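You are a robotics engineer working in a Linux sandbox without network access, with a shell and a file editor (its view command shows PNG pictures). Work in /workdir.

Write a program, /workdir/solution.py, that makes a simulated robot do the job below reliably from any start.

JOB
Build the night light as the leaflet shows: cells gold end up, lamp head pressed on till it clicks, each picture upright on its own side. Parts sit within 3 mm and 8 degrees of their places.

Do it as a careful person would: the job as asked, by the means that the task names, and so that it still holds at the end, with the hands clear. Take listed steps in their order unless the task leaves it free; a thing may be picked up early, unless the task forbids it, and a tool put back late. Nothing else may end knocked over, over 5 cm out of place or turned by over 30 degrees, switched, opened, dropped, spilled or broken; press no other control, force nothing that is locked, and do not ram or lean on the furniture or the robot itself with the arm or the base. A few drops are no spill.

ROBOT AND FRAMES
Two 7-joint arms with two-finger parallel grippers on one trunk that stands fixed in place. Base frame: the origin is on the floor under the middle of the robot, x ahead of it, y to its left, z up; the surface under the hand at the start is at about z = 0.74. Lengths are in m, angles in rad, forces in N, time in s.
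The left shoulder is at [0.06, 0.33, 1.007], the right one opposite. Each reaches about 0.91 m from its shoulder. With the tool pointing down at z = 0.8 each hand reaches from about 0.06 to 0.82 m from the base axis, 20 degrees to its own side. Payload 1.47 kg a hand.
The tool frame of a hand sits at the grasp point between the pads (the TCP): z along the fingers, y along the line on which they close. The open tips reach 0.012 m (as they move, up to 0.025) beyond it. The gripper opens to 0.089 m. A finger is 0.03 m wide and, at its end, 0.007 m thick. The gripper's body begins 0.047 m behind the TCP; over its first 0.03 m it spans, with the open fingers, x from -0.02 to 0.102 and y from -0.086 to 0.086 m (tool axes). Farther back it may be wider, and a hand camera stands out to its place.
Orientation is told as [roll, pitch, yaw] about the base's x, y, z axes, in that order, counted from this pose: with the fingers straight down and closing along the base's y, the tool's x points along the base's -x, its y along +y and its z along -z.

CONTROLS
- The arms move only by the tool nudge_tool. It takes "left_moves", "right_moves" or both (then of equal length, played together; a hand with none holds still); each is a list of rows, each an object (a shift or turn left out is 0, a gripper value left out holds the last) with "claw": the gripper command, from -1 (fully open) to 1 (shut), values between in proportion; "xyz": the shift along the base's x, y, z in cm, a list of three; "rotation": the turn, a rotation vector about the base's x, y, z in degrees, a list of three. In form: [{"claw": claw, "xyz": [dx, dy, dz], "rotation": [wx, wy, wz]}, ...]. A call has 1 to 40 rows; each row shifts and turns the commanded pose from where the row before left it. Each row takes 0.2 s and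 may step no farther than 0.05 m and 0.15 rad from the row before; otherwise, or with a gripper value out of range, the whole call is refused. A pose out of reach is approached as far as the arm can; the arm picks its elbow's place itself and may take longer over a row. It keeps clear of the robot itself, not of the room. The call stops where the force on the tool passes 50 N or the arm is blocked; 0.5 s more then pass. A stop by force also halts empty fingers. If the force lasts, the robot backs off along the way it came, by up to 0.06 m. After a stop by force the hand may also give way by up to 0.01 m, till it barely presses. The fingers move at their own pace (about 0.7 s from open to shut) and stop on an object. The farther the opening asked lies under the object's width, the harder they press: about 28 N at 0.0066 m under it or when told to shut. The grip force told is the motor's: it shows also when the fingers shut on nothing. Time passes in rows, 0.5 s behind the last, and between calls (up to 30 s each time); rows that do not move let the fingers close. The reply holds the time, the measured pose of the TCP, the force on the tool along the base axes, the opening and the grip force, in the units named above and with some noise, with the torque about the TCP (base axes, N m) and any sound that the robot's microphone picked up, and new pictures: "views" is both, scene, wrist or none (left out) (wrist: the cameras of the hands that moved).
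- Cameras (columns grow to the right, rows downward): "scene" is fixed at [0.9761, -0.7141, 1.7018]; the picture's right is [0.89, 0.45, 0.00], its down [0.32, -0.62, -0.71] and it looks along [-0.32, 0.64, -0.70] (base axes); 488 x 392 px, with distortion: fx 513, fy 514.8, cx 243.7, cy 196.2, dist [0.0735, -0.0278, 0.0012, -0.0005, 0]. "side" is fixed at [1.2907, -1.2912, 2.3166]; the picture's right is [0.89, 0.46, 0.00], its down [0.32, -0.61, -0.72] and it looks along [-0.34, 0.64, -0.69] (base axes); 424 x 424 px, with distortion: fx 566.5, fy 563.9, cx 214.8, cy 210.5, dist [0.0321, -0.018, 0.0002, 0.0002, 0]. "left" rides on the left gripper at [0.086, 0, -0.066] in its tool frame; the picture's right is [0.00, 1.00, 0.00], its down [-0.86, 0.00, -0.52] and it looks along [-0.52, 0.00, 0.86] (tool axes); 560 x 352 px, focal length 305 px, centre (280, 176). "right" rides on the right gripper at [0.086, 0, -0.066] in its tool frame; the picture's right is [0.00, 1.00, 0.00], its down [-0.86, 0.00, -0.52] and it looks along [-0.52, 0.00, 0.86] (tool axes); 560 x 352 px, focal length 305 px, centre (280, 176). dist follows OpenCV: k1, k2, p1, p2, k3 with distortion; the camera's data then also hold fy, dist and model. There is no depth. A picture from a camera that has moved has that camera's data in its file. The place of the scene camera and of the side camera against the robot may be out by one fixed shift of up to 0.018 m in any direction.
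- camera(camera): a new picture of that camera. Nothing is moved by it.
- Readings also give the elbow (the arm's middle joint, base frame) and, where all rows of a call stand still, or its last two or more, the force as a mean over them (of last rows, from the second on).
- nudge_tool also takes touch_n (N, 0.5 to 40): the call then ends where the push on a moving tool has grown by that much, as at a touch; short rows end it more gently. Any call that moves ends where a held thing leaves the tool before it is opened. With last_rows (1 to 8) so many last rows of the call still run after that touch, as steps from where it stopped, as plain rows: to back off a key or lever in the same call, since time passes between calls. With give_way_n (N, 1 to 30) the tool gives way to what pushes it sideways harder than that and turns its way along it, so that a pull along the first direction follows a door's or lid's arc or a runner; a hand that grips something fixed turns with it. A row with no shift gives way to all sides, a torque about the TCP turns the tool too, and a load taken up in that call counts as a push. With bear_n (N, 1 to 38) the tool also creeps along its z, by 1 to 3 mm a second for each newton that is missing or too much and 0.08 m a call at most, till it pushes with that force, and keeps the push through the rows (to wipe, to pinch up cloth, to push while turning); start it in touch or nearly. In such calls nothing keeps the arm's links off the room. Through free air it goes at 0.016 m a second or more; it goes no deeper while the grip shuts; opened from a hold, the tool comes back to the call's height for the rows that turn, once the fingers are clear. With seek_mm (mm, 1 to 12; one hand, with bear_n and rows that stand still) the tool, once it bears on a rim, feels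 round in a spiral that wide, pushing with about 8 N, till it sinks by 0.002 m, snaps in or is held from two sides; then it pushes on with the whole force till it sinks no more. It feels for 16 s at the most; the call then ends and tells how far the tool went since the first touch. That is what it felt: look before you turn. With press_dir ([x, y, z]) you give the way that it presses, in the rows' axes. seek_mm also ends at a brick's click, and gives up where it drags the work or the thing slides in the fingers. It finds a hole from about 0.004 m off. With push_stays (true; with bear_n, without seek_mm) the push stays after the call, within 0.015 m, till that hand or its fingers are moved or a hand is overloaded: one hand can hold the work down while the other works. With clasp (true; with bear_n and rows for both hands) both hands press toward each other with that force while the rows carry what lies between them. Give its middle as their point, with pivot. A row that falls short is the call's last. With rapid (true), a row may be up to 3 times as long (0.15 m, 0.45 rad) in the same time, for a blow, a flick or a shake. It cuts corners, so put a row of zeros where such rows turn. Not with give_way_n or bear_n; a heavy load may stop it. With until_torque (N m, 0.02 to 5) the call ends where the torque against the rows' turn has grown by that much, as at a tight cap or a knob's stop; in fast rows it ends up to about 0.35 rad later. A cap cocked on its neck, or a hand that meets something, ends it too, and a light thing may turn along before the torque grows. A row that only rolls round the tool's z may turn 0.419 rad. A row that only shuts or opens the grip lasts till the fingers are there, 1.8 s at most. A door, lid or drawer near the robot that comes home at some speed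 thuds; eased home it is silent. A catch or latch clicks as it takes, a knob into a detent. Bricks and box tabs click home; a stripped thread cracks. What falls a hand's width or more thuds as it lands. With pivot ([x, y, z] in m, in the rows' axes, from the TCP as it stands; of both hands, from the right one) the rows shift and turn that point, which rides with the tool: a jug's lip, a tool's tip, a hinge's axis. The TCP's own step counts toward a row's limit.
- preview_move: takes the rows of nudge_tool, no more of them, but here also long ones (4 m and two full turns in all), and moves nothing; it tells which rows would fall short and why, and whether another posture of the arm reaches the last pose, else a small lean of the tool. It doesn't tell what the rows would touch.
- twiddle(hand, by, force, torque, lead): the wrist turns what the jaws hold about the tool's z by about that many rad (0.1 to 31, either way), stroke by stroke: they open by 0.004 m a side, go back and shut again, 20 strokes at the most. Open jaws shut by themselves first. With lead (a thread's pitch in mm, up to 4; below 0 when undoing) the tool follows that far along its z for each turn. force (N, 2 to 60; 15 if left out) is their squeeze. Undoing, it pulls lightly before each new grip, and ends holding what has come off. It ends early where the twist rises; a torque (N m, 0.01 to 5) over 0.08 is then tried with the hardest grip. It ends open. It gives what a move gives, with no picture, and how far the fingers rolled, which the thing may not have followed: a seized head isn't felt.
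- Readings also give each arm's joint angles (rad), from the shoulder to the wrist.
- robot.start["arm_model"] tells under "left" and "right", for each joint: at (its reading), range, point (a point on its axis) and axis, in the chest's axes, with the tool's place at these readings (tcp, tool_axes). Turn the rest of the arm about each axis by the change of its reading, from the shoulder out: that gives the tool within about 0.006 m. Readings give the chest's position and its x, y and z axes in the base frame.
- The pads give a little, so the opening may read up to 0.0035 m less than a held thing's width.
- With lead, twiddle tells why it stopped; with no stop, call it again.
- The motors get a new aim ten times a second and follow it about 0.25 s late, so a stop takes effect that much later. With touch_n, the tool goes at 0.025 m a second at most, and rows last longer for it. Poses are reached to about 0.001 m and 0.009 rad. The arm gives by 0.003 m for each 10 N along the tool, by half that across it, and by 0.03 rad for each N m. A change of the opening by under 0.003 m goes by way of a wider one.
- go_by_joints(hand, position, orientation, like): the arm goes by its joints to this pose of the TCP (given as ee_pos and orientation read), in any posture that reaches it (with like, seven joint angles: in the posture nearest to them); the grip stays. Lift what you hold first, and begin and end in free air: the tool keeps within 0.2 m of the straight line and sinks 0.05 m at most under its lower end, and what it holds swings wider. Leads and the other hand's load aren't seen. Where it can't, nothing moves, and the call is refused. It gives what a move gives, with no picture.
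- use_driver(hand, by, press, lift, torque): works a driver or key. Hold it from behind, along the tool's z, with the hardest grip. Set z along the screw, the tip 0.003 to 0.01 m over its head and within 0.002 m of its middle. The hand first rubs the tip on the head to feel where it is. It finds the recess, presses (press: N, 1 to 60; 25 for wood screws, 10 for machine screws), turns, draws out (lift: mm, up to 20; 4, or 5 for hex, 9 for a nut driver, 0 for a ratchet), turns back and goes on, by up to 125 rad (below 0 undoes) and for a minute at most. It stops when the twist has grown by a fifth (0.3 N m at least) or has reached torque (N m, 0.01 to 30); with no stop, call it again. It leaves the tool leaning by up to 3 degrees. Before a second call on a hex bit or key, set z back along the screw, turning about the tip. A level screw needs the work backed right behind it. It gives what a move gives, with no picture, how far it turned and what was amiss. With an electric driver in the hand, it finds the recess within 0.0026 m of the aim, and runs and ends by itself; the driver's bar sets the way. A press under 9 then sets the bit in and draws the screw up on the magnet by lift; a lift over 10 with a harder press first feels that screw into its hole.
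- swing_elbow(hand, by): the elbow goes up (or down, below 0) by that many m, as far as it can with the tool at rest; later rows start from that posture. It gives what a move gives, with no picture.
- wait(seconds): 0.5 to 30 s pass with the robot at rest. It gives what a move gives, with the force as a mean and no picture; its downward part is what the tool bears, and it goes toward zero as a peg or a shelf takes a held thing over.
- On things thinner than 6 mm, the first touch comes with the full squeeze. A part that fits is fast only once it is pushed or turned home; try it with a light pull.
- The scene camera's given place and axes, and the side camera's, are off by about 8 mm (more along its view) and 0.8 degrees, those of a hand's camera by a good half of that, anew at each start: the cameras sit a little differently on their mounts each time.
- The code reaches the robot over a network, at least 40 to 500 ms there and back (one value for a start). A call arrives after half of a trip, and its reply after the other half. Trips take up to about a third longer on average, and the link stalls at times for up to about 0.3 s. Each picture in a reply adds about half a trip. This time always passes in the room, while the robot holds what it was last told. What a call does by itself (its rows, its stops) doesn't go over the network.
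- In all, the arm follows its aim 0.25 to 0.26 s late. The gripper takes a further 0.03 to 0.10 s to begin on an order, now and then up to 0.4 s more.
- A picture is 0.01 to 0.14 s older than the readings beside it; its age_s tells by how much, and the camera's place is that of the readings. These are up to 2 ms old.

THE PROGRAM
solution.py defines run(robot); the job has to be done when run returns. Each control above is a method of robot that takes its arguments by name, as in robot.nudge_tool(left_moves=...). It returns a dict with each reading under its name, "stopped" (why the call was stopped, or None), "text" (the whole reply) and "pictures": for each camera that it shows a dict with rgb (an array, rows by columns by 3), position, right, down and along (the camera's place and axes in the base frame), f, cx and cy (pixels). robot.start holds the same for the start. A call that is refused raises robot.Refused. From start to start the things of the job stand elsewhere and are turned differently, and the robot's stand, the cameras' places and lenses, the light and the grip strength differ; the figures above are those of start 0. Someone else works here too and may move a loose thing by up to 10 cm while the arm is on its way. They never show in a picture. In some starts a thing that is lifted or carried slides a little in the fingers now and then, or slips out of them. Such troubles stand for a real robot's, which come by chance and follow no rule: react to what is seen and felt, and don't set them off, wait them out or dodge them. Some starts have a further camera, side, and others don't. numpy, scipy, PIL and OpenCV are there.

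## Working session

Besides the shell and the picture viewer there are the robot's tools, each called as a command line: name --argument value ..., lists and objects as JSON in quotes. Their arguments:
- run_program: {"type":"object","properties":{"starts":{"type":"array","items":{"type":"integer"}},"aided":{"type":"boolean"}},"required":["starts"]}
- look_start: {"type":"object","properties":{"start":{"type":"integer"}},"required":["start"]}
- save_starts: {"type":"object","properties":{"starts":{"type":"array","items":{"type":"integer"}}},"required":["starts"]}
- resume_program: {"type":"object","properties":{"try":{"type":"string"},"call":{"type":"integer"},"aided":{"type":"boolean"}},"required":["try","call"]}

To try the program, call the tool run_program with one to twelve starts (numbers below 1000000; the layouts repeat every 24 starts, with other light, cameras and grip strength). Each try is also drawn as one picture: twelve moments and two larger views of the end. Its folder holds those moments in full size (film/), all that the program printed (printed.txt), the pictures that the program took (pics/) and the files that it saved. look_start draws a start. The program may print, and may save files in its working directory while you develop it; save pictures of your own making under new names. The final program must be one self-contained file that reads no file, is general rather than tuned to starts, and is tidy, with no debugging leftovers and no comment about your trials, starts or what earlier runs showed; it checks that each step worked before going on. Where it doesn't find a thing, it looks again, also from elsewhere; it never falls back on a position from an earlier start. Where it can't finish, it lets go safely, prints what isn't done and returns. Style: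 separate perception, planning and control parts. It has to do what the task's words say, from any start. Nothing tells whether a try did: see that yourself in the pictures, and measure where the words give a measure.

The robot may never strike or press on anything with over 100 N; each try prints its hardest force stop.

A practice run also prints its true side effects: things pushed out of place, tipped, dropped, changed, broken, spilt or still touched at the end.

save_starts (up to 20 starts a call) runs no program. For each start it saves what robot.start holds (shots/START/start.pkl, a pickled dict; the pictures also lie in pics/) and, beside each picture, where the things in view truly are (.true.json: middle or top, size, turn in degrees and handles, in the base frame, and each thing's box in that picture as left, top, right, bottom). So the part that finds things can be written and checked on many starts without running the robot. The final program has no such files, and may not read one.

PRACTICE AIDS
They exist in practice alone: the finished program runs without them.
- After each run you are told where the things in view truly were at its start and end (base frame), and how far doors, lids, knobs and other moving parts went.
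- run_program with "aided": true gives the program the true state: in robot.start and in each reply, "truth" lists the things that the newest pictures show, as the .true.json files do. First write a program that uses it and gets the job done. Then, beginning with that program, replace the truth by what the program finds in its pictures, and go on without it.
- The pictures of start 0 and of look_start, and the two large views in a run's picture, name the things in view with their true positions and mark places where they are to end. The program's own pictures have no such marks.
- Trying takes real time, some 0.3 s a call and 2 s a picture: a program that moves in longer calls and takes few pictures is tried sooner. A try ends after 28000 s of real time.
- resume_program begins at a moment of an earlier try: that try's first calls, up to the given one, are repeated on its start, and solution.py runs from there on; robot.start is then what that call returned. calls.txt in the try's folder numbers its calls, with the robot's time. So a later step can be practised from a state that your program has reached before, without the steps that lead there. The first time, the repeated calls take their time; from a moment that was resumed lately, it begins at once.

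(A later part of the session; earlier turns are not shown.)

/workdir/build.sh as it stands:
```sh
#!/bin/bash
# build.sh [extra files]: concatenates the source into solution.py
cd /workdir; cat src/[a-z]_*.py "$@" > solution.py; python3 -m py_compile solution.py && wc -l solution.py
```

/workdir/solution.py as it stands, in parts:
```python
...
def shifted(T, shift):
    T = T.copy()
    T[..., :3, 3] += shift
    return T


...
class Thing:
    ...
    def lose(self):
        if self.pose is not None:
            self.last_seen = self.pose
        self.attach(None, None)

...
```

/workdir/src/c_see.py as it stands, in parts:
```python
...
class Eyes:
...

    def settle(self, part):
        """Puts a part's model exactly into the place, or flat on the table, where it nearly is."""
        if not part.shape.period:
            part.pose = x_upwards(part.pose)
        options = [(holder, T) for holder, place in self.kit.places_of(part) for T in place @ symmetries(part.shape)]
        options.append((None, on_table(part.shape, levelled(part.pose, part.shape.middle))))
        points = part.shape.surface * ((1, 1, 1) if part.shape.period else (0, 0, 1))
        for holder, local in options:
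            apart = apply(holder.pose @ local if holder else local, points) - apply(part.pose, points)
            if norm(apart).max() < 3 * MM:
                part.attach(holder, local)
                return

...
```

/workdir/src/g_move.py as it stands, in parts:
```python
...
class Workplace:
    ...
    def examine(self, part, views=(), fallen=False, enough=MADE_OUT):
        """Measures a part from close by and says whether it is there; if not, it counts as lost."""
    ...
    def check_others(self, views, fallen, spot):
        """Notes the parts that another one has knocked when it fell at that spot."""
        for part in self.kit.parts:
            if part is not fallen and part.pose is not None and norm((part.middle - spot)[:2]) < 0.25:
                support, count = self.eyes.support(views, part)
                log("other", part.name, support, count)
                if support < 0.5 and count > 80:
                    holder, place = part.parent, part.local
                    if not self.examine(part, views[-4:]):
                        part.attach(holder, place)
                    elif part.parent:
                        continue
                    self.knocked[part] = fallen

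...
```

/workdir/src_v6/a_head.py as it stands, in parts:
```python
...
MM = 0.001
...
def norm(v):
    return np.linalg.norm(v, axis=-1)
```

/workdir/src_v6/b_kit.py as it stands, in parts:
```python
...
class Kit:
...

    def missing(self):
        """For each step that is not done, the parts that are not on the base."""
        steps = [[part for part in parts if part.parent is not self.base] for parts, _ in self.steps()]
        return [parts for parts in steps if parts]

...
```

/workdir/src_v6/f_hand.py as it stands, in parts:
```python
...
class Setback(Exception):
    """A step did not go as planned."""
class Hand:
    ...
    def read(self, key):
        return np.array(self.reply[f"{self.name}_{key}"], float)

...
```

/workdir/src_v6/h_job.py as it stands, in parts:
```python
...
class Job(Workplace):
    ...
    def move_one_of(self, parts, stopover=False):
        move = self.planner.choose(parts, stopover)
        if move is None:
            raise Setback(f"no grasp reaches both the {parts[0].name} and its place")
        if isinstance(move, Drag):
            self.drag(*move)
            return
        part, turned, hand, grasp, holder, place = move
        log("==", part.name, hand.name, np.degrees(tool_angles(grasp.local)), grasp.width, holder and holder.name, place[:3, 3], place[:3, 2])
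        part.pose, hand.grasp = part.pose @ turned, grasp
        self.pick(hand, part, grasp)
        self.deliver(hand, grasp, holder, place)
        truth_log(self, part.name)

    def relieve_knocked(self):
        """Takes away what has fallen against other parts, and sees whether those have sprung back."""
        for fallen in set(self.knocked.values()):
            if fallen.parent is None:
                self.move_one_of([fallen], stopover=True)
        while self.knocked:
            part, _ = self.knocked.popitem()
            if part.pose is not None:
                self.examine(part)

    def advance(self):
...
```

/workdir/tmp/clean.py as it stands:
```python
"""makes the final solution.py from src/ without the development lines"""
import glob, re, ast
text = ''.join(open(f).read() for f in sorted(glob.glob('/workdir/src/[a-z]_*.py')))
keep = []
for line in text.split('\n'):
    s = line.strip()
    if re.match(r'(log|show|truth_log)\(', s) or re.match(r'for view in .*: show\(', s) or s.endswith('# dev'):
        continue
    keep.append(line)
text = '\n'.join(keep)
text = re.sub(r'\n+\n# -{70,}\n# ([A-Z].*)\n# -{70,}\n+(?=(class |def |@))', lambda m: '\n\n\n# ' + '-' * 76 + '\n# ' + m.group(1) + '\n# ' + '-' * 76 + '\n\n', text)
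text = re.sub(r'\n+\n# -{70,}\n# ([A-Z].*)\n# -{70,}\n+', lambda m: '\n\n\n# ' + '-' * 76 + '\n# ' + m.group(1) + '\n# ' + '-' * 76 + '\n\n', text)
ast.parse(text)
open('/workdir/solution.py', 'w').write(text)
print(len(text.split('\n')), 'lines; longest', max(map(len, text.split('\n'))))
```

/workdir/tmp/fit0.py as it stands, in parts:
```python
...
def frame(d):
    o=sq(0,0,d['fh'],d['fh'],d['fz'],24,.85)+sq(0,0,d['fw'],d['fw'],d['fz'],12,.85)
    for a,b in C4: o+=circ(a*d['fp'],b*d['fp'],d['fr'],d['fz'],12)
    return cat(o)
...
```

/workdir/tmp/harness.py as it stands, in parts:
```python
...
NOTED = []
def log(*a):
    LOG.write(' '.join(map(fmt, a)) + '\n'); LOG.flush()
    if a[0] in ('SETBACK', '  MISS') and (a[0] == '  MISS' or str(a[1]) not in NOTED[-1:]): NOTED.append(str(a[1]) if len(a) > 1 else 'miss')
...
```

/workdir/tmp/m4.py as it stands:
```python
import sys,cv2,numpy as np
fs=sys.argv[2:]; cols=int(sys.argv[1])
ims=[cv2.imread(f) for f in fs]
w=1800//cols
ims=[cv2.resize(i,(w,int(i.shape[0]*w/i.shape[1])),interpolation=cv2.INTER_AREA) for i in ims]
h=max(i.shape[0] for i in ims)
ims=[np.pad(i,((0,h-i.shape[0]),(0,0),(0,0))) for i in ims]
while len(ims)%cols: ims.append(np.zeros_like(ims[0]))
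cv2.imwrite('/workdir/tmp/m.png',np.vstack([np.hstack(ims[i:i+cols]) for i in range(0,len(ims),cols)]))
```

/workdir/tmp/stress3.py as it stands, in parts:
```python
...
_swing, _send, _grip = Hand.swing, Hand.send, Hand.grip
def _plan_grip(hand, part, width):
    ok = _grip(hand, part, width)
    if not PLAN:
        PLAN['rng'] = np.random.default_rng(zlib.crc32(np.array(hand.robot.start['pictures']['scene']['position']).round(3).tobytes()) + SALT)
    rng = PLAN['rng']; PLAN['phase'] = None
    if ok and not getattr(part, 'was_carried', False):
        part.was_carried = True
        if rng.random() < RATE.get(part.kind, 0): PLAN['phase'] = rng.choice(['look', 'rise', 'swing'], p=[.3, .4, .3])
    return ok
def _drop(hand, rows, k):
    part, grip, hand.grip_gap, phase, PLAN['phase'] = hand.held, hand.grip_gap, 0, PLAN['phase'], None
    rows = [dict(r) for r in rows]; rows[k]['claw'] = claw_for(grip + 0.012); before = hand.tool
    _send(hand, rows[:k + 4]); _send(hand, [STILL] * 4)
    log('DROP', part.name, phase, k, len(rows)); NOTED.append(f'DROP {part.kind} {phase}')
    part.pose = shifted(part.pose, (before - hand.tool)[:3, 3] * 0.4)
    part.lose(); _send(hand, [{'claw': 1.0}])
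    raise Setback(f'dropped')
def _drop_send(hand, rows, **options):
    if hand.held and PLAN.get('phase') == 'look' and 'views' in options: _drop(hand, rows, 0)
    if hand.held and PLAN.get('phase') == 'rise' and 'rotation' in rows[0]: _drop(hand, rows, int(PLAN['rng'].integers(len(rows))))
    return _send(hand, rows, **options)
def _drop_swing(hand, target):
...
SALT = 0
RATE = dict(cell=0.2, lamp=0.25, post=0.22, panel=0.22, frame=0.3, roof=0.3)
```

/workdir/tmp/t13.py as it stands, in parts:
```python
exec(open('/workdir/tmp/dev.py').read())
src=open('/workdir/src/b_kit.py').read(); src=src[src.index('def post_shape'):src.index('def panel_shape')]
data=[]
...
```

View /workdir/tmp/m.png

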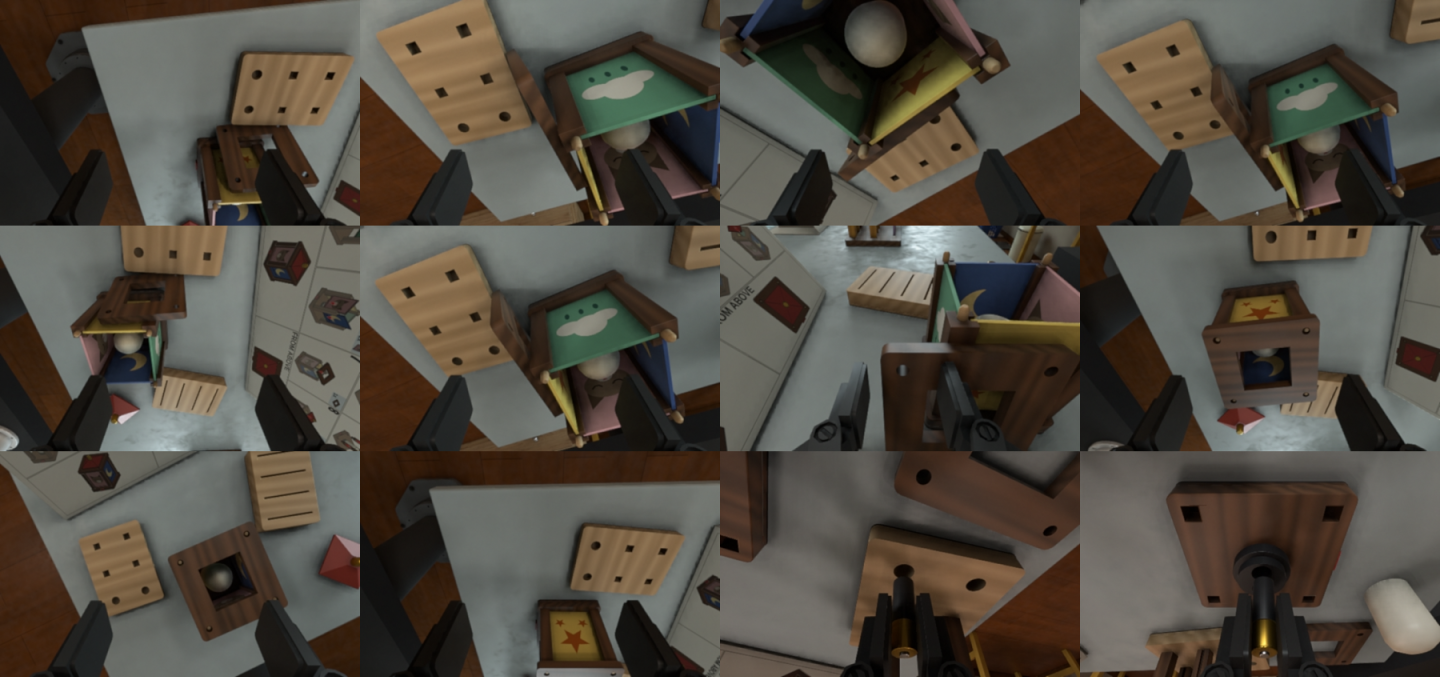

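```bash
cd /workdir; python3 - <<'EOF'
def sub(p,a,b):
    s=open(p).read(); assert s.count(a)==1,(p,a); open(p,'w').write(s.replace(a,b))
sub('src/b_kit.py','''    def missing(self):
''','''    def shut_in(self, part):
        """Whether a part is one of those that the top frame holds, and that is on."""
        return self.frame.parent is self.base and part not in (self.frame, self.roof)

    def missing(self):
''')
sub('src/c_see.py','''    def settle(self, part):''','''    def settle(self, part, tolerance=3 * MM):''')
sub('src/c_see.py','''            if norm(apart).max() < 3 * MM:''','''            if norm(apart).max() < tolerance:''')
sub('src/g_move.py','''            if part is not fallen and part.pose is not None and norm((part.middle - spot)[:2]) < 0.25:
''','''            exposed = part is not fallen and part.pose is not None and not self.kit.shut_in(part)
            if exposed and norm((part.middle - spot)[:2]) < 0.25:
''')
sub('src/h_job.py','''            if part.pose is not None:
                self.examine(part)
''','''            if part.pose is not None and self.kit.shut_in(part):
                self.eyes.settle(part, 20 * MM)
            elif part.pose is not None:
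                self.examine(part)
''')
sub('src/h_job.py','''        if move is None:
            raise Setback(f"no grasp''','''        if move is None:
            for part in parts:      # if one is nearly in its place, the next step shows whether that will do
                self.eyes.settle(part, 8 * MM)
            raise Setback(f"no grasp''')
EOF
python3 tmp/dry.py 12; P=runs/024_start170/pics; python3 tmp/m4.py 3 $P/096_left.png $P/100_left.png $P/116_left.png; python3 -c "
import cv2;i=cv2.imread('/workdir/tmp/m.png');cv2.imwrite('/workdir/tmp/m.png',cv2.resize(i,None,fx=.7,fy=.7,interpolation=cv2.INTER_AREA))"
```

```text
12 4s 264 85 views8/5 ceL-12:0.4 ceL-0:0.5 laL-0:0.0 poL-0:0.1 poL-0:0.0 poL-0:0.0 poL-0:0.0 clR-0:0.2 stR-0:0.1 caR-0:0.1 moR-0:0.1 toR-0:0.0 roR-0:0.0
```

View /workdir/tmp/m.png

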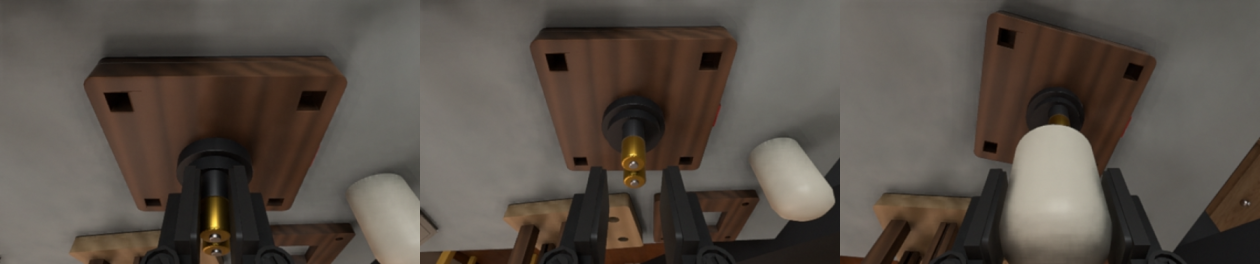

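```bash
cd /workdir; python3 - <<'EOF'
p='tmp/stress3.py'; s=open(p).read()
s=s.replace("""    part.pose = shifted(part.pose, (before - hand.tool)[:3, 3] * 0.4)
    part.lose(); _send(hand, [{'claw': 1.0}])
""","""    _send(hand, [{'claw': 1.0}])
    if phase == 'look' and abs(hand.gap - grip) < 0.002:
        hand.grip_gap = grip; log('REGRIPPED'); NOTED.append('regripped'); return
    part.pose = shifted(part.pose, (before - hand.tool)[:3, 3] * 0.4)
    part.lose()
""")
s=s.replace("RATE = dict(cell=0.2, lamp=0.25, post=0.22, panel=0.22, frame=0.3, roof=0.3)","RATE = dict(cell=0.15, lamp=0.15, post=0.15, panel=0.22, frame=0.7, roof=0.5)").replace("p=[.3, .4, .3]","p=[.2, .3, .5]")
open(p,'w').write(s)
EOF
./build.sh tmp/harness.py tmp/stress3.py
```

```text
2509 solution.py
```

run_program --starts '[181,182,183,184,185,186,187,188,189,190]'

```text
start 181: the program ran to its end; ended at 1036 s after 530 calls; force stops 0; side effects: none; picture: runs/025_start181/film.png
truly, at the start (base frame, m): night light base middle [0.483, 0.454, 0.759], turned 7.0 degrees; battery cell middle [0.296, 0.427, 0.77], turned -1.0 degrees; battery cell middle [0.356, 0.426, 0.77], turned -1.0 degrees; grooved post middle [0.297, 0.482, 0.812], turned -1.0 degrees; grooved post middle [0.357, 0.481, 0.812], turned -1.0 degrees; grooved post middle [0.298, 0.537, 0.812], turned -91.0 degrees; grooved post middle [0.358, 0.536, 0.812], turned 89.0 degrees; cat panel middle [0.667, 0.508, 0.8], turned -2.0 degrees; moon panel middle [0.665, 0.428, 0.8], turned -2.0 degrees; cloud panel middle [0.669, 0.548, 0.8], turned -2.0 degrees; star panel middle [0.666, 0.468, 0.8], turned -2.0 degrees; top frame middle [0.353, 0.289, 0.745], turned -160.0 degrees; lantern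 roof middle [0.717, 0.333, 0.764], turned 37.0 degrees; lamp head middle [0.517, 0.306, 0.771], turned -120.0 degrees; post holder middle [0.328, 0.48, 0.749], turned -1.0 degrees; night light leaflet middle [0.481, 0.746, 0.873], turned -14.0 degrees
truly, at the end (base frame, m): night light base middle [0.483, 0.454, 0.759], turned 7.0 degrees; battery cell middle [0.296, 0.427, 0.77], turned -1.0 degrees; battery cell middle [0.356, 0.426, 0.77], turned -1.0 degrees; grooved post middle [0.297, 0.482, 0.812], turned -1.0 degrees; grooved post middle [0.357, 0.481, 0.812], turned -1.0 degrees; grooved post middle [0.298, 0.537, 0.812], turned -91.0 degrees; grooved post middle [0.358, 0.536, 0.812], turned 89.0 degrees; cat panel middle [0.667, 0.508, 0.8], turned -2.0 degrees; moon panel middle [0.665, 0.428, 0.8], turned -2.0 degrees; cloud panel middle [0.669, 0.548, 0.8], turned -2.0 degrees; star panel middle [0.666, 0.468, 0.8], turned -2.0 degrees; top frame middle [0.353, 0.289, 0.745], turned -160.0 degrees; lantern roof middle [0.717, 0.333, 0.764], turned 37.0 degrees; lamp head middle [0.517, 0.306, 0.771], turned -120.0 degrees; post holder middle [0.328, 0.48, 0.749], turned -1.0 degrees; night light leaflet middle [0.481, 0.746, 0.873], turned -14.0 degrees
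Stopped: the top frame was not found
Not fitted: cell, cell, lamp, post, post, post, post, star panel, cloud panel, moon panel, cat panel, top frame, roof
the top frame was not found

start 182: the program ran to its end; ended at 698 s after 333 calls; force stops 0; side effects: none; picture: runs/025_start182/film.png
truly, at the start (base frame, m): night light base middle [0.61, 0.073, 0.759], turned -47.0 degrees; battery cell middle [0.457, 0.203, 0.77], turned -43.0 degrees; battery cell middle [0.502, 0.162, 0.77], turned -43.0 degrees; grooved post middle [0.495, 0.243, 0.812], turned -43.0 degrees; grooved post middle [0.539, 0.203, 0.812], turned -43.0 degrees; grooved post middle [0.532, 0.284, 0.812], turned -133.0 degrees; grooved post middle [0.576, 0.243, 0.812], turned 47.0 degrees; cat panel middle [0.771, -0.027, 0.8], turned -56.0 degrees; moon panel middle [0.705, -0.072, 0.8], turned -56.0 degrees; cloud panel middle [0.804, -0.005, 0.8], turned -56.0 degrees; star panel middle [0.738, -0.05, 0.8], turned -56.0 degrees; top frame middle [0.375, 0.099, 0.745], turned -36.0 degrees; lantern roof middle [0.693, -0.208, 0.764], turned 123.0 degrees; lamp head middle [0.561, -0.108, 0.771], turned -41.0 degrees; post holder middle [0.517, 0.222, 0.749], turned -43.0 degrees; night light leaflet middle [0.857, 0.25, 0.873], turned -56.0 degrees
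truly, at the end (base frame, m): night light base middle [0.61, 0.073, 0.759], turned -47.0 degrees; battery cell middle [0.606, 0.082, 0.784], turned 58.0 degrees; battery cell middle [0.617, 0.07, 0.784], turned 73.0 degrees; grooved post middle [0.614, 0.142, 0.813], turned -137.0 degrees; grooved post middle [0.545, 0.078, 0.813], turned -46.0 degrees; grooved post middle [0.678, 0.073, 0.813], turned 133.0 degrees; grooved post middle [0.61, 0.009, 0.813], turned 43.0 degrees; cat panel middle [0.577, 0.044, 0.814], turned -47.0 degrees; moon panel middle [0.645, 0.041, 0.814], turned 43.0 degrees; cloud panel middle [0.646, 0.107, 0.814], turned -47.0 degrees; star panel middle [0.58, 0.11, 0.814], turned 44.0 degrees; top frame middle [0.611, 0.074, 0.876], turned -47.0 degrees; lantern roof middle [0.611, 0.076, 0.896], turned 133.0 degrees; lamp head middle [0.612, 0.076, 0.802], turned -28.0 degrees
The night light is built.
miss; miss; DROP panel swing; dropped

start 183: the program ran to its end; ended at 1812 s after 655 calls; force stops 0; side effects: nl roof on the floor; picture: runs/025_start183/film.png
truly, at the start (base frame, m): night light base middle [0.635, -0.067, 0.759], turned 95.0 degrees; battery cell middle [0.51, 0.086, 0.77], turned -33.0 degrees; battery cell middle [0.561, 0.054, 0.77], turned -33.0 degrees; grooved post middle [0.54, 0.132, 0.812], turned -33.0 degrees; grooved post middle [0.59, 0.1, 0.812], turned -33.0 degrees; grooved post middle [0.57, 0.179, 0.812], turned -123.0 degrees; grooved post middle [0.62, 0.146, 0.812], turned 57.0 degrees; cat panel middle [0.801, -0.128, 0.8], turned -47.0 degrees; moon panel middle [0.742, -0.183, 0.8], turned -47.0 degrees; cloud panel middle [0.83, -0.101, 0.8], turned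 -47.0 degrees; star panel middle [0.771, -0.156, 0.8], turned -47.0 degrees; top frame middle [0.438, -0.02, 0.745], turned 47.0 degrees; lantern roof middle [0.728, -0.322, 0.764], turned 64.0 degrees; lamp head middle [0.534, -0.159, 0.771], turned 42.0 degrees; post holder middle [0.565, 0.115, 0.749], turned -33.0 degrees
truly, at the end (base frame, m): night light base middle [0.634, -0.068, 0.759], turned 95.0 degrees; battery cell middle [0.632, -0.077, 0.784], turned -55.0 degrees; battery cell middle [0.63, -0.06, 0.784], turned -145.0 degrees; grooved post middle [0.58, -0.026, 0.813], turned -85.0 degrees; grooved post middle [0.683, -0.111, 0.813], turned 95.0 degrees; grooved post middle [0.674, -0.017, 0.813], turned -175.0 degrees; grooved post middle [0.589, -0.12, 0.813], turned 5.0 degrees; cat panel middle [0.678, -0.064, 0.814], turned -85.0 degrees; moon panel middle [0.627, -0.022, 0.814], turned 5.0 degrees; cloud panel middle [0.585, -0.073, 0.814], turned -84.0 degrees; star panel middle [0.637, -0.116, 0.814], turned 5.0 degrees; top frame middle [0.633, -0.069, 0.876], turned 5.0 degrees; lantern roof middle [0.55, -0.79, 0.024], turned -163.0 degrees; lamp head middle [0.632, -0.069, 0.802], turned 48.0 degrees
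Stopped: no grasp reaches both the roof and its place
Not fitted: roof
miss; DROP post swing; dropped; DROP panel look; dropped; DROP roof swing; dropped; the roof was not found; no grasp reaches both the roof and its place

start 184: the program ran to its end; ended at 1302 s after 560 calls; force stops 0; side effects: none; picture: runs/025_start184/film.png
truly, at the start (base frame, m): night light base middle [0.568, -0.025, 0.759], turned -41.0 degrees; battery cell middle [0.459, 0.165, 0.77], turned -51.0 degrees; battery cell middle [0.497, 0.118, 0.77], turned -51.0 degrees; grooved post middle [0.502, 0.2, 0.812], turned -51.0 degrees; grooved post middle [0.54, 0.153, 0.812], turned -51.0 degrees; grooved post middle [0.545, 0.234, 0.812], turned -141.0 degrees; grooved post middle [0.583, 0.188, 0.812], turned 39.0 degrees; cat panel middle [0.766, -0.072, 0.8], turned -39.0 degrees; moon panel middle [0.716, -0.134, 0.8], turned -39.0 degrees; cloud panel middle [0.791, -0.041, 0.8], turned -39.0 degrees; star panel middle [0.741, -0.103, 0.8], turned -39.0 degrees; top frame middle [0.388, 0.014, 0.745], turned -45.0 degrees; lantern roof middle [0.654, -0.241, 0.764], turned -61.0 degrees; lamp head middle [0.517, -0.162, 0.771], turned 21.0 degrees; post holder middle [0.521, 0.175, 0.749], turned -51.0 degrees
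truly, at the end (base frame, m): night light base middle [0.568, -0.025, 0.759], turned -41.0 degrees; battery cell middle [0.562, -0.017, 0.784], turned 48.0 degrees; battery cell middle [0.576, -0.028, 0.784], turned 79.0 degrees; grooved post middle [0.573, -0.089, 0.813], turned 49.0 degrees; grooved post middle [0.565, 0.044, 0.813], turned -131.0 degrees; grooved post middle [0.636, -0.018, 0.813], turned 139.0 degrees; grooved post middle [0.503, -0.026, 0.813], turned -41.0 degrees; cat panel middle [0.537, -0.057, 0.814], turned -41.0 degrees; moon panel middle [0.604, -0.055, 0.814], turned 49.0 degrees; cloud panel middle [0.601, 0.013, 0.814], turned -41.0 degrees; star panel middle [0.533, 0.009, 0.814], turned -132.0 degrees; top frame middle [0.57, -0.024, 0.875], turned -41.0 degrees; lantern roof middle [0.569, -0.022, 0.896], turned -42.0 degrees; lamp head middle [0.569, -0.022, 0.802], turned 39.0 degrees
The night light is built.
DROP post rise; dropped; the post was not found; miss; miss; DROP panel rise; dropped; DROP panel look; dropped; DROP roof look; dropped

start 185: the program ran to its end; ended at 598 s after 340 calls; force stops 0; side effects: none; picture: runs/025_start185/film.png
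truly, at the start (base frame, m): night light base middle [0.64, 0.009, 0.759], turned -98.0 degrees; battery cell middle [0.463, 0.138, 0.77], turned -45.0 degrees; battery cell middle [0.506, 0.096, 0.77], turned -45.0 degrees; grooved post middle [0.502, 0.177, 0.812], turned -45.0 degrees; grooved post middle [0.544, 0.135, 0.812], turned -45.0 degrees; grooved post middle [0.541, 0.216, 0.812], turned -135.0 degrees; grooved post middle [0.583, 0.173, 0.812], turned 45.0 degrees; cat panel middle [0.763, -0.111, 0.8], turned -46.0 degrees; moon panel middle [0.706, -0.166, 0.8], turned -46.0 degrees; cloud panel middle [0.792, -0.083, 0.8], turned -46.0 degrees; star panel middle [0.735, -0.139, 0.8], turned -46.0 degrees; top frame middle [0.397, 0.032, 0.745], turned 51.0 degrees; lantern roof middle [0.674, -0.281, 0.764], turned -100.0 degrees; lamp head middle [0.495, -0.088, 0.771], turned 59.0 degrees; post holder middle [0.523, 0.155, 0.749], turned -45.0 degrees
truly, at the end (base frame, m): night light base middle [0.639, 0.01, 0.759], turned -98.0 degrees; battery cell middle [0.643, 0.019, 0.784], turned 142.0 degrees; battery cell middle [0.64, 0.002, 0.784], turned -8.0 degrees; grooved post middle [0.602, 0.063, 0.813], turned -97.0 degrees; grooved post middle [0.589, -0.029, 0.813], turned -10.0 degrees; grooved post middle [0.695, 0.05, 0.813], turned 172.0 degrees; grooved post middle [0.682, -0.043, 0.813], turned 82.0 degrees; cat panel middle [0.596, 0.017, 0.814], turned 82.0 degrees; moon panel middle [0.636, -0.037, 0.814], turned -8.0 degrees; cloud panel middle [0.688, 0.004, 0.814], turned -98.0 degrees; star panel middle [0.649, 0.057, 0.814], turned -8.0 degrees; top frame middle [0.642, 0.01, 0.875], turned -8.0 degrees; lantern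 roof middle [0.642, 0.011, 0.896], turned -98.0 degrees; lamp head middle [0.642, 0.01, 0.802], turned 81.0 degrees
The night light is built.
miss; DROP post rise; dropped; miss; miss

start 186: the program ran to its end; ended at 4272 s after 1599 calls; force stops 0; side effects: nl roof on the floor; picture: runs/025_start186/film.png
truly, at the start (base frame, m): night light base middle [0.593, 0.012, 0.759], turned -51.0 degrees; battery cell middle [0.484, 0.178, 0.77], turned -42.0 degrees; battery cell middle [0.529, 0.138, 0.77], turned -42.0 degrees; grooved post middle [0.521, 0.219, 0.812], turned -42.0 degrees; grooved post middle [0.566, 0.179, 0.812], turned -42.0 degrees; grooved post middle [0.558, 0.26, 0.812], turned -132.0 degrees; grooved post middle [0.602, 0.22, 0.812], turned 48.0 degrees; cat panel middle [0.765, -0.063, 0.8], turned -58.0 degrees; moon panel middle [0.697, -0.105, 0.8], turned -58.0 degrees; cloud panel middle [0.799, -0.042, 0.8], turned -58.0 degrees; star panel middle [0.731, -0.084, 0.8], turned -58.0 degrees; top frame middle [0.423, 0.079, 0.745], turned -49.0 degrees; lantern roof middle [0.687, -0.252, 0.764], turned -41.0 degrees; lamp head middle [0.53, -0.11, 0.771], turned 6.0 degrees; post holder middle [0.544, 0.198, 0.749], turned -42.0 degrees; panel holder middle [0.748, -0.075, 0.755], turned -58.0 degrees
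truly, at the end (base frame, m): night light base middle [0.594, 0.014, 0.759], turned -51.0 degrees; battery cell middle [0.59, 0.024, 0.784], turned -171.0 degrees; battery cell middle [0.602, 0.01, 0.784], turned 84.0 degrees; grooved post middle [0.603, 0.083, 0.813], turned -139.0 degrees; grooved post middle [0.53, 0.023, 0.813], turned -49.0 degrees; grooved post middle [0.662, 0.01, 0.813], turned 128.0 degrees; grooved post middle [0.589, -0.049, 0.813], turned 41.0 degrees; cat panel middle [0.559, -0.013, 0.814], turned -51.0 degrees; moon panel middle [0.625, -0.019, 0.814], turned -141.0 degrees; cloud panel middle [0.632, 0.046, 0.814], turned -51.0 degrees; star panel middle [0.567, 0.053, 0.814], turned -141.0 degrees; top frame middle [0.596, 0.015, 0.875], turned -51.0 degrees; lantern roof middle [0.565, -0.35, 0.022], turned -65.0 degrees; lamp head middle [0.596, 0.017, 0.802], turned 15.0 degrees
Stopped: the roof was not found
Not fitted: roof
miss; miss; miss; DROP panel look; dropped; DROP panel swing; dropped; DROP frame swing; dropped; DROP roof swing; dropped; the roof was not found

start 187: the program ran to its end; ended at 3535 s after 1259 calls; force stops 0; side effects: nl head on the floor; picture: runs/025_start187/film.png
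truly, at the start (base frame, m): night light base middle [0.606, -0.087, 0.759], turned -70.0 degrees; battery cell middle [0.497, 0.096, 0.77], turned -54.0 degrees; battery cell middle [0.533, 0.048, 0.77], turned -54.0 degrees; grooved post middle [0.541, 0.129, 0.812], turned -54.0 degrees; grooved post middle [0.577, 0.08, 0.812], turned -54.0 degrees; grooved post middle [0.585, 0.161, 0.812], turned -144.0 degrees; grooved post middle [0.621, 0.113, 0.812], turned 36.0 degrees; cat panel middle [0.82, -0.16, 0.8], turned -55.0 degrees; moon panel middle [0.754, -0.205, 0.8], turned -55.0 degrees; cloud panel middle [0.852, -0.137, 0.8], turned -55.0 degrees; star panel middle [0.787, -0.182, 0.8], turned -55.0 degrees; top frame middle [0.413, 0.007, 0.745], turned -42.0 degrees; lantern roof middle [0.671, -0.296, 0.764], turned 106.0 degrees; lamp head middle [0.554, -0.238, 0.771], turned -10.0 degrees; post holder middle [0.559, 0.103, 0.749], turned -54.0 degrees; night light leaflet middle [0.811, 0.202, 0.873], turned -43.0 degrees
truly, at the end (base frame, m): night light base middle [0.606, -0.087, 0.759], turned -70.0 degrees; battery cell middle [0.606, -0.077, 0.784], turned 170.0 degrees; battery cell middle [0.612, -0.093, 0.784], turned 155.0 degrees; grooved post middle [0.541, 0.129, 0.812], turned -54.0 degrees; grooved post middle [0.577, 0.08, 0.812], turned -54.0 degrees; grooved post middle [0.585, 0.161, 0.812], turned -144.0 degrees; grooved post middle [0.621, 0.113, 0.812], turned 36.0 degrees; cat panel middle [0.82, -0.16, 0.8], turned -55.0 degrees; moon panel middle [0.754, -0.205, 0.8], turned -55.0 degrees; cloud panel middle [0.852, -0.137, 0.8], turned -55.0 degrees; star panel middle [0.787, -0.182, 0.8], turned -55.0 degrees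; top frame middle [0.413, 0.007, 0.745], turned -42.0 degrees; lantern roof middle [0.671, -0.296, 0.764], turned 106.0 degrees; lamp head middle [0.588, -0.932, 0.023], turned -171.0 degrees
Stopped: the lamp was not found
Not fitted: lamp, post, post, post, post, star panel, cloud panel, moon panel, cat panel, top frame, roof
DROP lamp rise; dropped; the lamp was not found

start 188: the program ran to its end; ended at 782 s after 400 calls; force stops 0; side effects: none; picture: runs/025_start188/film.png
truly, at the start (base frame, m): night light base middle [0.643, -0.019, 0.759], turned -69.0 degrees; battery cell middle [0.503, 0.11, 0.77], turned -33.0 degrees; battery cell middle [0.553, 0.078, 0.77], turned -33.0 degrees; grooved post middle [0.532, 0.156, 0.812], turned -33.0 degrees; grooved post middle [0.583, 0.124, 0.812], turned -33.0 degrees; grooved post middle [0.562, 0.203, 0.812], turned -123.0 degrees; grooved post middle [0.613, 0.17, 0.812], turned 57.0 degrees; cat panel middle [0.799, -0.122, 0.8], turned -60.0 degrees; moon panel middle [0.73, -0.163, 0.8], turned -60.0 degrees; cloud panel middle [0.834, -0.102, 0.8], turned -60.0 degrees; star panel middle [0.765, -0.143, 0.8], turned -60.0 degrees; top frame middle [0.429, 0.008, 0.745], turned -127.0 degrees; lantern roof middle [0.665, -0.294, 0.764], turned 38.0 degrees; lamp head middle [0.569, -0.153, 0.771], turned -59.0 degrees; post holder middle [0.558, 0.139, 0.749], turned -33.0 degrees
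truly, at the end (base frame, m): night light base middle [0.643, -0.019, 0.759], turned -69.0 degrees; battery cell middle [0.642, -0.009, 0.784], turned 171.0 degrees; battery cell middle [0.648, -0.024, 0.784], turned 55.0 degrees; grooved post middle [0.618, -0.078, 0.813], turned 21.0 degrees; grooved post middle [0.584, 0.01, 0.813], turned -68.0 degrees; grooved post middle [0.672, 0.044, 0.813], turned -159.0 degrees; grooved post middle [0.706, -0.043, 0.813], turned 111.0 degrees; cat panel middle [0.601, -0.033, 0.814], turned -69.0 degrees; moon panel middle [0.662, -0.06, 0.814], turned 21.0 degrees; cloud panel middle [0.688, 0.001, 0.814], turned -69.0 degrees; star panel middle [0.628, 0.027, 0.814], turned 21.0 degrees; top frame middle [0.644, -0.016, 0.875], turned -159.0 degrees; lantern roof middle [0.645, -0.017, 0.896], turned 21.0 degrees; lamp head middle [0.645, -0.017, 0.802], turned -53.0 degrees
The night light is built.
DROP cell swing; dropped; miss; miss; miss; DROP frame swing; dropped

start 189: the program ran to its end; ended at 808 s after 445 calls; force stops 0; side effects: none; picture: runs/025_start189/film.png
truly, at the start (base frame, m): night light base middle [0.599, -0.09, 0.759], turned -50.0 degrees; battery cell middle [0.488, 0.116, 0.77], turned -47.0 degrees; battery cell middle [0.529, 0.072, 0.77], turned -47.0 degrees; grooved post middle [0.529, 0.154, 0.812], turned -47.0 degrees; grooved post middle [0.569, 0.11, 0.812], turned -47.0 degrees; grooved post middle [0.569, 0.191, 0.812], turned -137.0 degrees; grooved post middle [0.61, 0.147, 0.812], turned 43.0 degrees; cat panel middle [0.79, -0.107, 0.8], turned -51.0 degrees; moon panel middle [0.728, -0.157, 0.8], turned -51.0 degrees; cloud panel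 middle [0.821, -0.082, 0.8], turned -51.0 degrees; star panel middle [0.759, -0.132, 0.8], turned -51.0 degrees; top frame middle [0.407, -0.002, 0.745], turned -50.0 degrees; lantern roof middle [0.729, -0.309, 0.764], turned 136.0 degrees; lamp head middle [0.628, -0.23, 0.771], turned 109.0 degrees; post holder middle [0.549, 0.13, 0.749], turned -47.0 degrees
truly, at the end (base frame, m): night light base middle [0.599, -0.091, 0.759], turned -49.0 degrees; battery cell middle [0.595, -0.082, 0.784], turned -170.0 degrees; battery cell middle [0.606, -0.095, 0.784], turned -30.0 degrees; grooved post middle [0.667, -0.093, 0.813], turned 131.0 degrees; grooved post middle [0.534, -0.083, 0.813], turned -49.0 degrees; grooved post middle [0.606, -0.022, 0.813], turned -139.0 degrees; grooved post middle [0.596, -0.155, 0.813], turned 40.0 degrees; cat panel middle [0.564, -0.118, 0.814], turned -50.0 degrees; moon panel middle [0.632, -0.123, 0.814], turned 40.0 degrees; cloud panel middle [0.636, -0.057, 0.814], turned -50.0 degrees; star panel middle [0.571, -0.051, 0.814], turned -139.0 degrees; top frame middle [0.6, -0.089, 0.875], turned -49.0 degrees; lantern roof middle [0.6, -0.088, 0.896], turned 130.0 degrees; lamp head middle [0.601, -0.088, 0.802], turned 134.0 degrees
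The night light is built.
DROP cell swing; dropped; miss; miss; DROP frame look; dropped; DROP roof swing; dropped

start 190: the program ran to its end; ended at 1000 s after 472 calls; force stops 0; side effects: none; picture: runs/025_start190/film.png
truly, at the start (base frame, m): night light base middle [0.572, 0.022, 0.759], turned -76.0 degrees; battery cell middle [0.435, 0.205, 0.77], turned -46.0 degrees; battery cell middle [0.476, 0.161, 0.77], turned -46.0 degrees; grooved post middle [0.474, 0.243, 0.812], turned -46.0 degrees; grooved post middle [0.516, 0.2, 0.812], turned -46.0 degrees; grooved post middle [0.514, 0.281, 0.812], turned -136.0 degrees; grooved post middle [0.556, 0.238, 0.812], turned 44.0 degrees; cat panel middle [0.764, -0.094, 0.8], turned -68.0 degrees; moon panel middle [0.69, -0.124, 0.8], turned -68.0 degrees; cloud panel middle [0.801, -0.078, 0.8], turned -68.0 degrees; star panel middle [0.727, -0.109, 0.8], turned -68.0 degrees; top frame middle [0.347, 0.094, 0.745], turned 27.0 degrees; lantern roof middle [0.618, -0.239, 0.764], turned 71.0 degrees; lamp head middle [0.418, -0.057, 0.771], turned -73.0 degrees; post holder middle [0.495, 0.22, 0.749], turned -46.0 degrees; panel holder middle [0.745, -0.102, 0.755], turned -68.0 degrees
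truly, at the end (base frame, m): night light base middle [0.572, 0.021, 0.759], turned -76.0 degrees; battery cell middle [0.572, 0.031, 0.784], turned 53.0 degrees; battery cell middle [0.577, 0.015, 0.784], turned 45.0 degrees; grooved post middle [0.517, 0.057, 0.813], turned -75.0 degrees; grooved post middle [0.632, -0.011, 0.813], turned 104.0 degrees; grooved post middle [0.609, 0.08, 0.813], turned -165.0 degrees; grooved post middle [0.54, -0.034, 0.813], turned 15.0 degrees; cat panel middle [0.529, 0.01, 0.814], turned -76.0 degrees; moon panel middle [0.586, -0.022, 0.814], turned 15.0 degrees; cloud panel middle [0.62, 0.035, 0.814], turned -76.0 degrees; star panel middle [0.563, 0.069, 0.814], turned 14.0 degrees; top frame middle [0.576, 0.022, 0.876], turned 15.0 degrees; lantern roof middle [0.574, 0.022, 0.896], turned 105.0 degrees; lamp head middle [0.574, 0.023, 0.802], turned -58.0 degrees; post holder middle [0.495, 0.22, 0.749], turned -46.0 degrees
The night light is built.
DROP cell look; dropped; DROP post swing; dropped; the post slipped out of the fingers; DROP frame look; dropped
```

```bash
cd /workdir; grep -v "^      #" runs/025_start181/log.txt | head -24 | cut -c1-120; ls runs/025_start181/pics/*.png | head -12 | xargs -n1 basename | tr '\n' ' '; P=runs/025_start181/pics; python3 tmp/m4.py 2 $(ls $P/*.png | grep -v /000_ | head -4); python3 -c "
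import cv2;i=cv2.imread('/workdir/tmp/m.png');cv2.imwrite('/workdir/tmp/m.png',cv2.resize(i,None,fx=.65,fy=.65,interpolation=cv2.INTER_AREA))"
```

```text
cwd /workdir/runs/025_start181
STEP call 0
search base 0.7948 [0.3505 0.2879 0.74  ]
search post holder 0.7765 [0.3235 0.4828 0.74  ]
search panel holder 0.7812 [0.6611 0.483  0.74  ]
search top frame 0 [0.3513 0.2903 0.74  ]
search top frame 0 [0.351  0.2913 0.74  ]
search top frame 0 [0.351  0.2913 0.74  ]
search top frame 0 [0.3503 0.291  0.74  ]
search top frame 0 [0.3509 0.2913 0.74  ]
search top frame 0 [0.3509 0.2913 0.74  ]
SETBACK the top frame was not found
STEP call 25
search base 0.8042 [0.3509 0.288  0.74  ]
search post holder 0.7596 [0.325  0.4818 0.74  ]
search panel holder 0.787 [0.6613 0.4827 0.74  ]
search top frame 0 [0.3521 0.2879 0.74  ]
search top frame 0 [0.351  0.2908 0.74  ]
search top frame 0 [0.351  0.2908 0.74  ]
search top frame 0 [0.3505 0.2906 0.74  ]
search top frame 0 [0.3509 0.2907 0.74  ]
search top frame 0 [0.3509 0.2907 0.74  ]
SETBACK the top frame was not found
STEP call 49
000_left.png 000_right.png 000_scene.png 000_side.png 006_left.png 009_left.png 013_right.png 015_right.png 020_left.png 023_left.png 025_left.png 028_left.png 
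```

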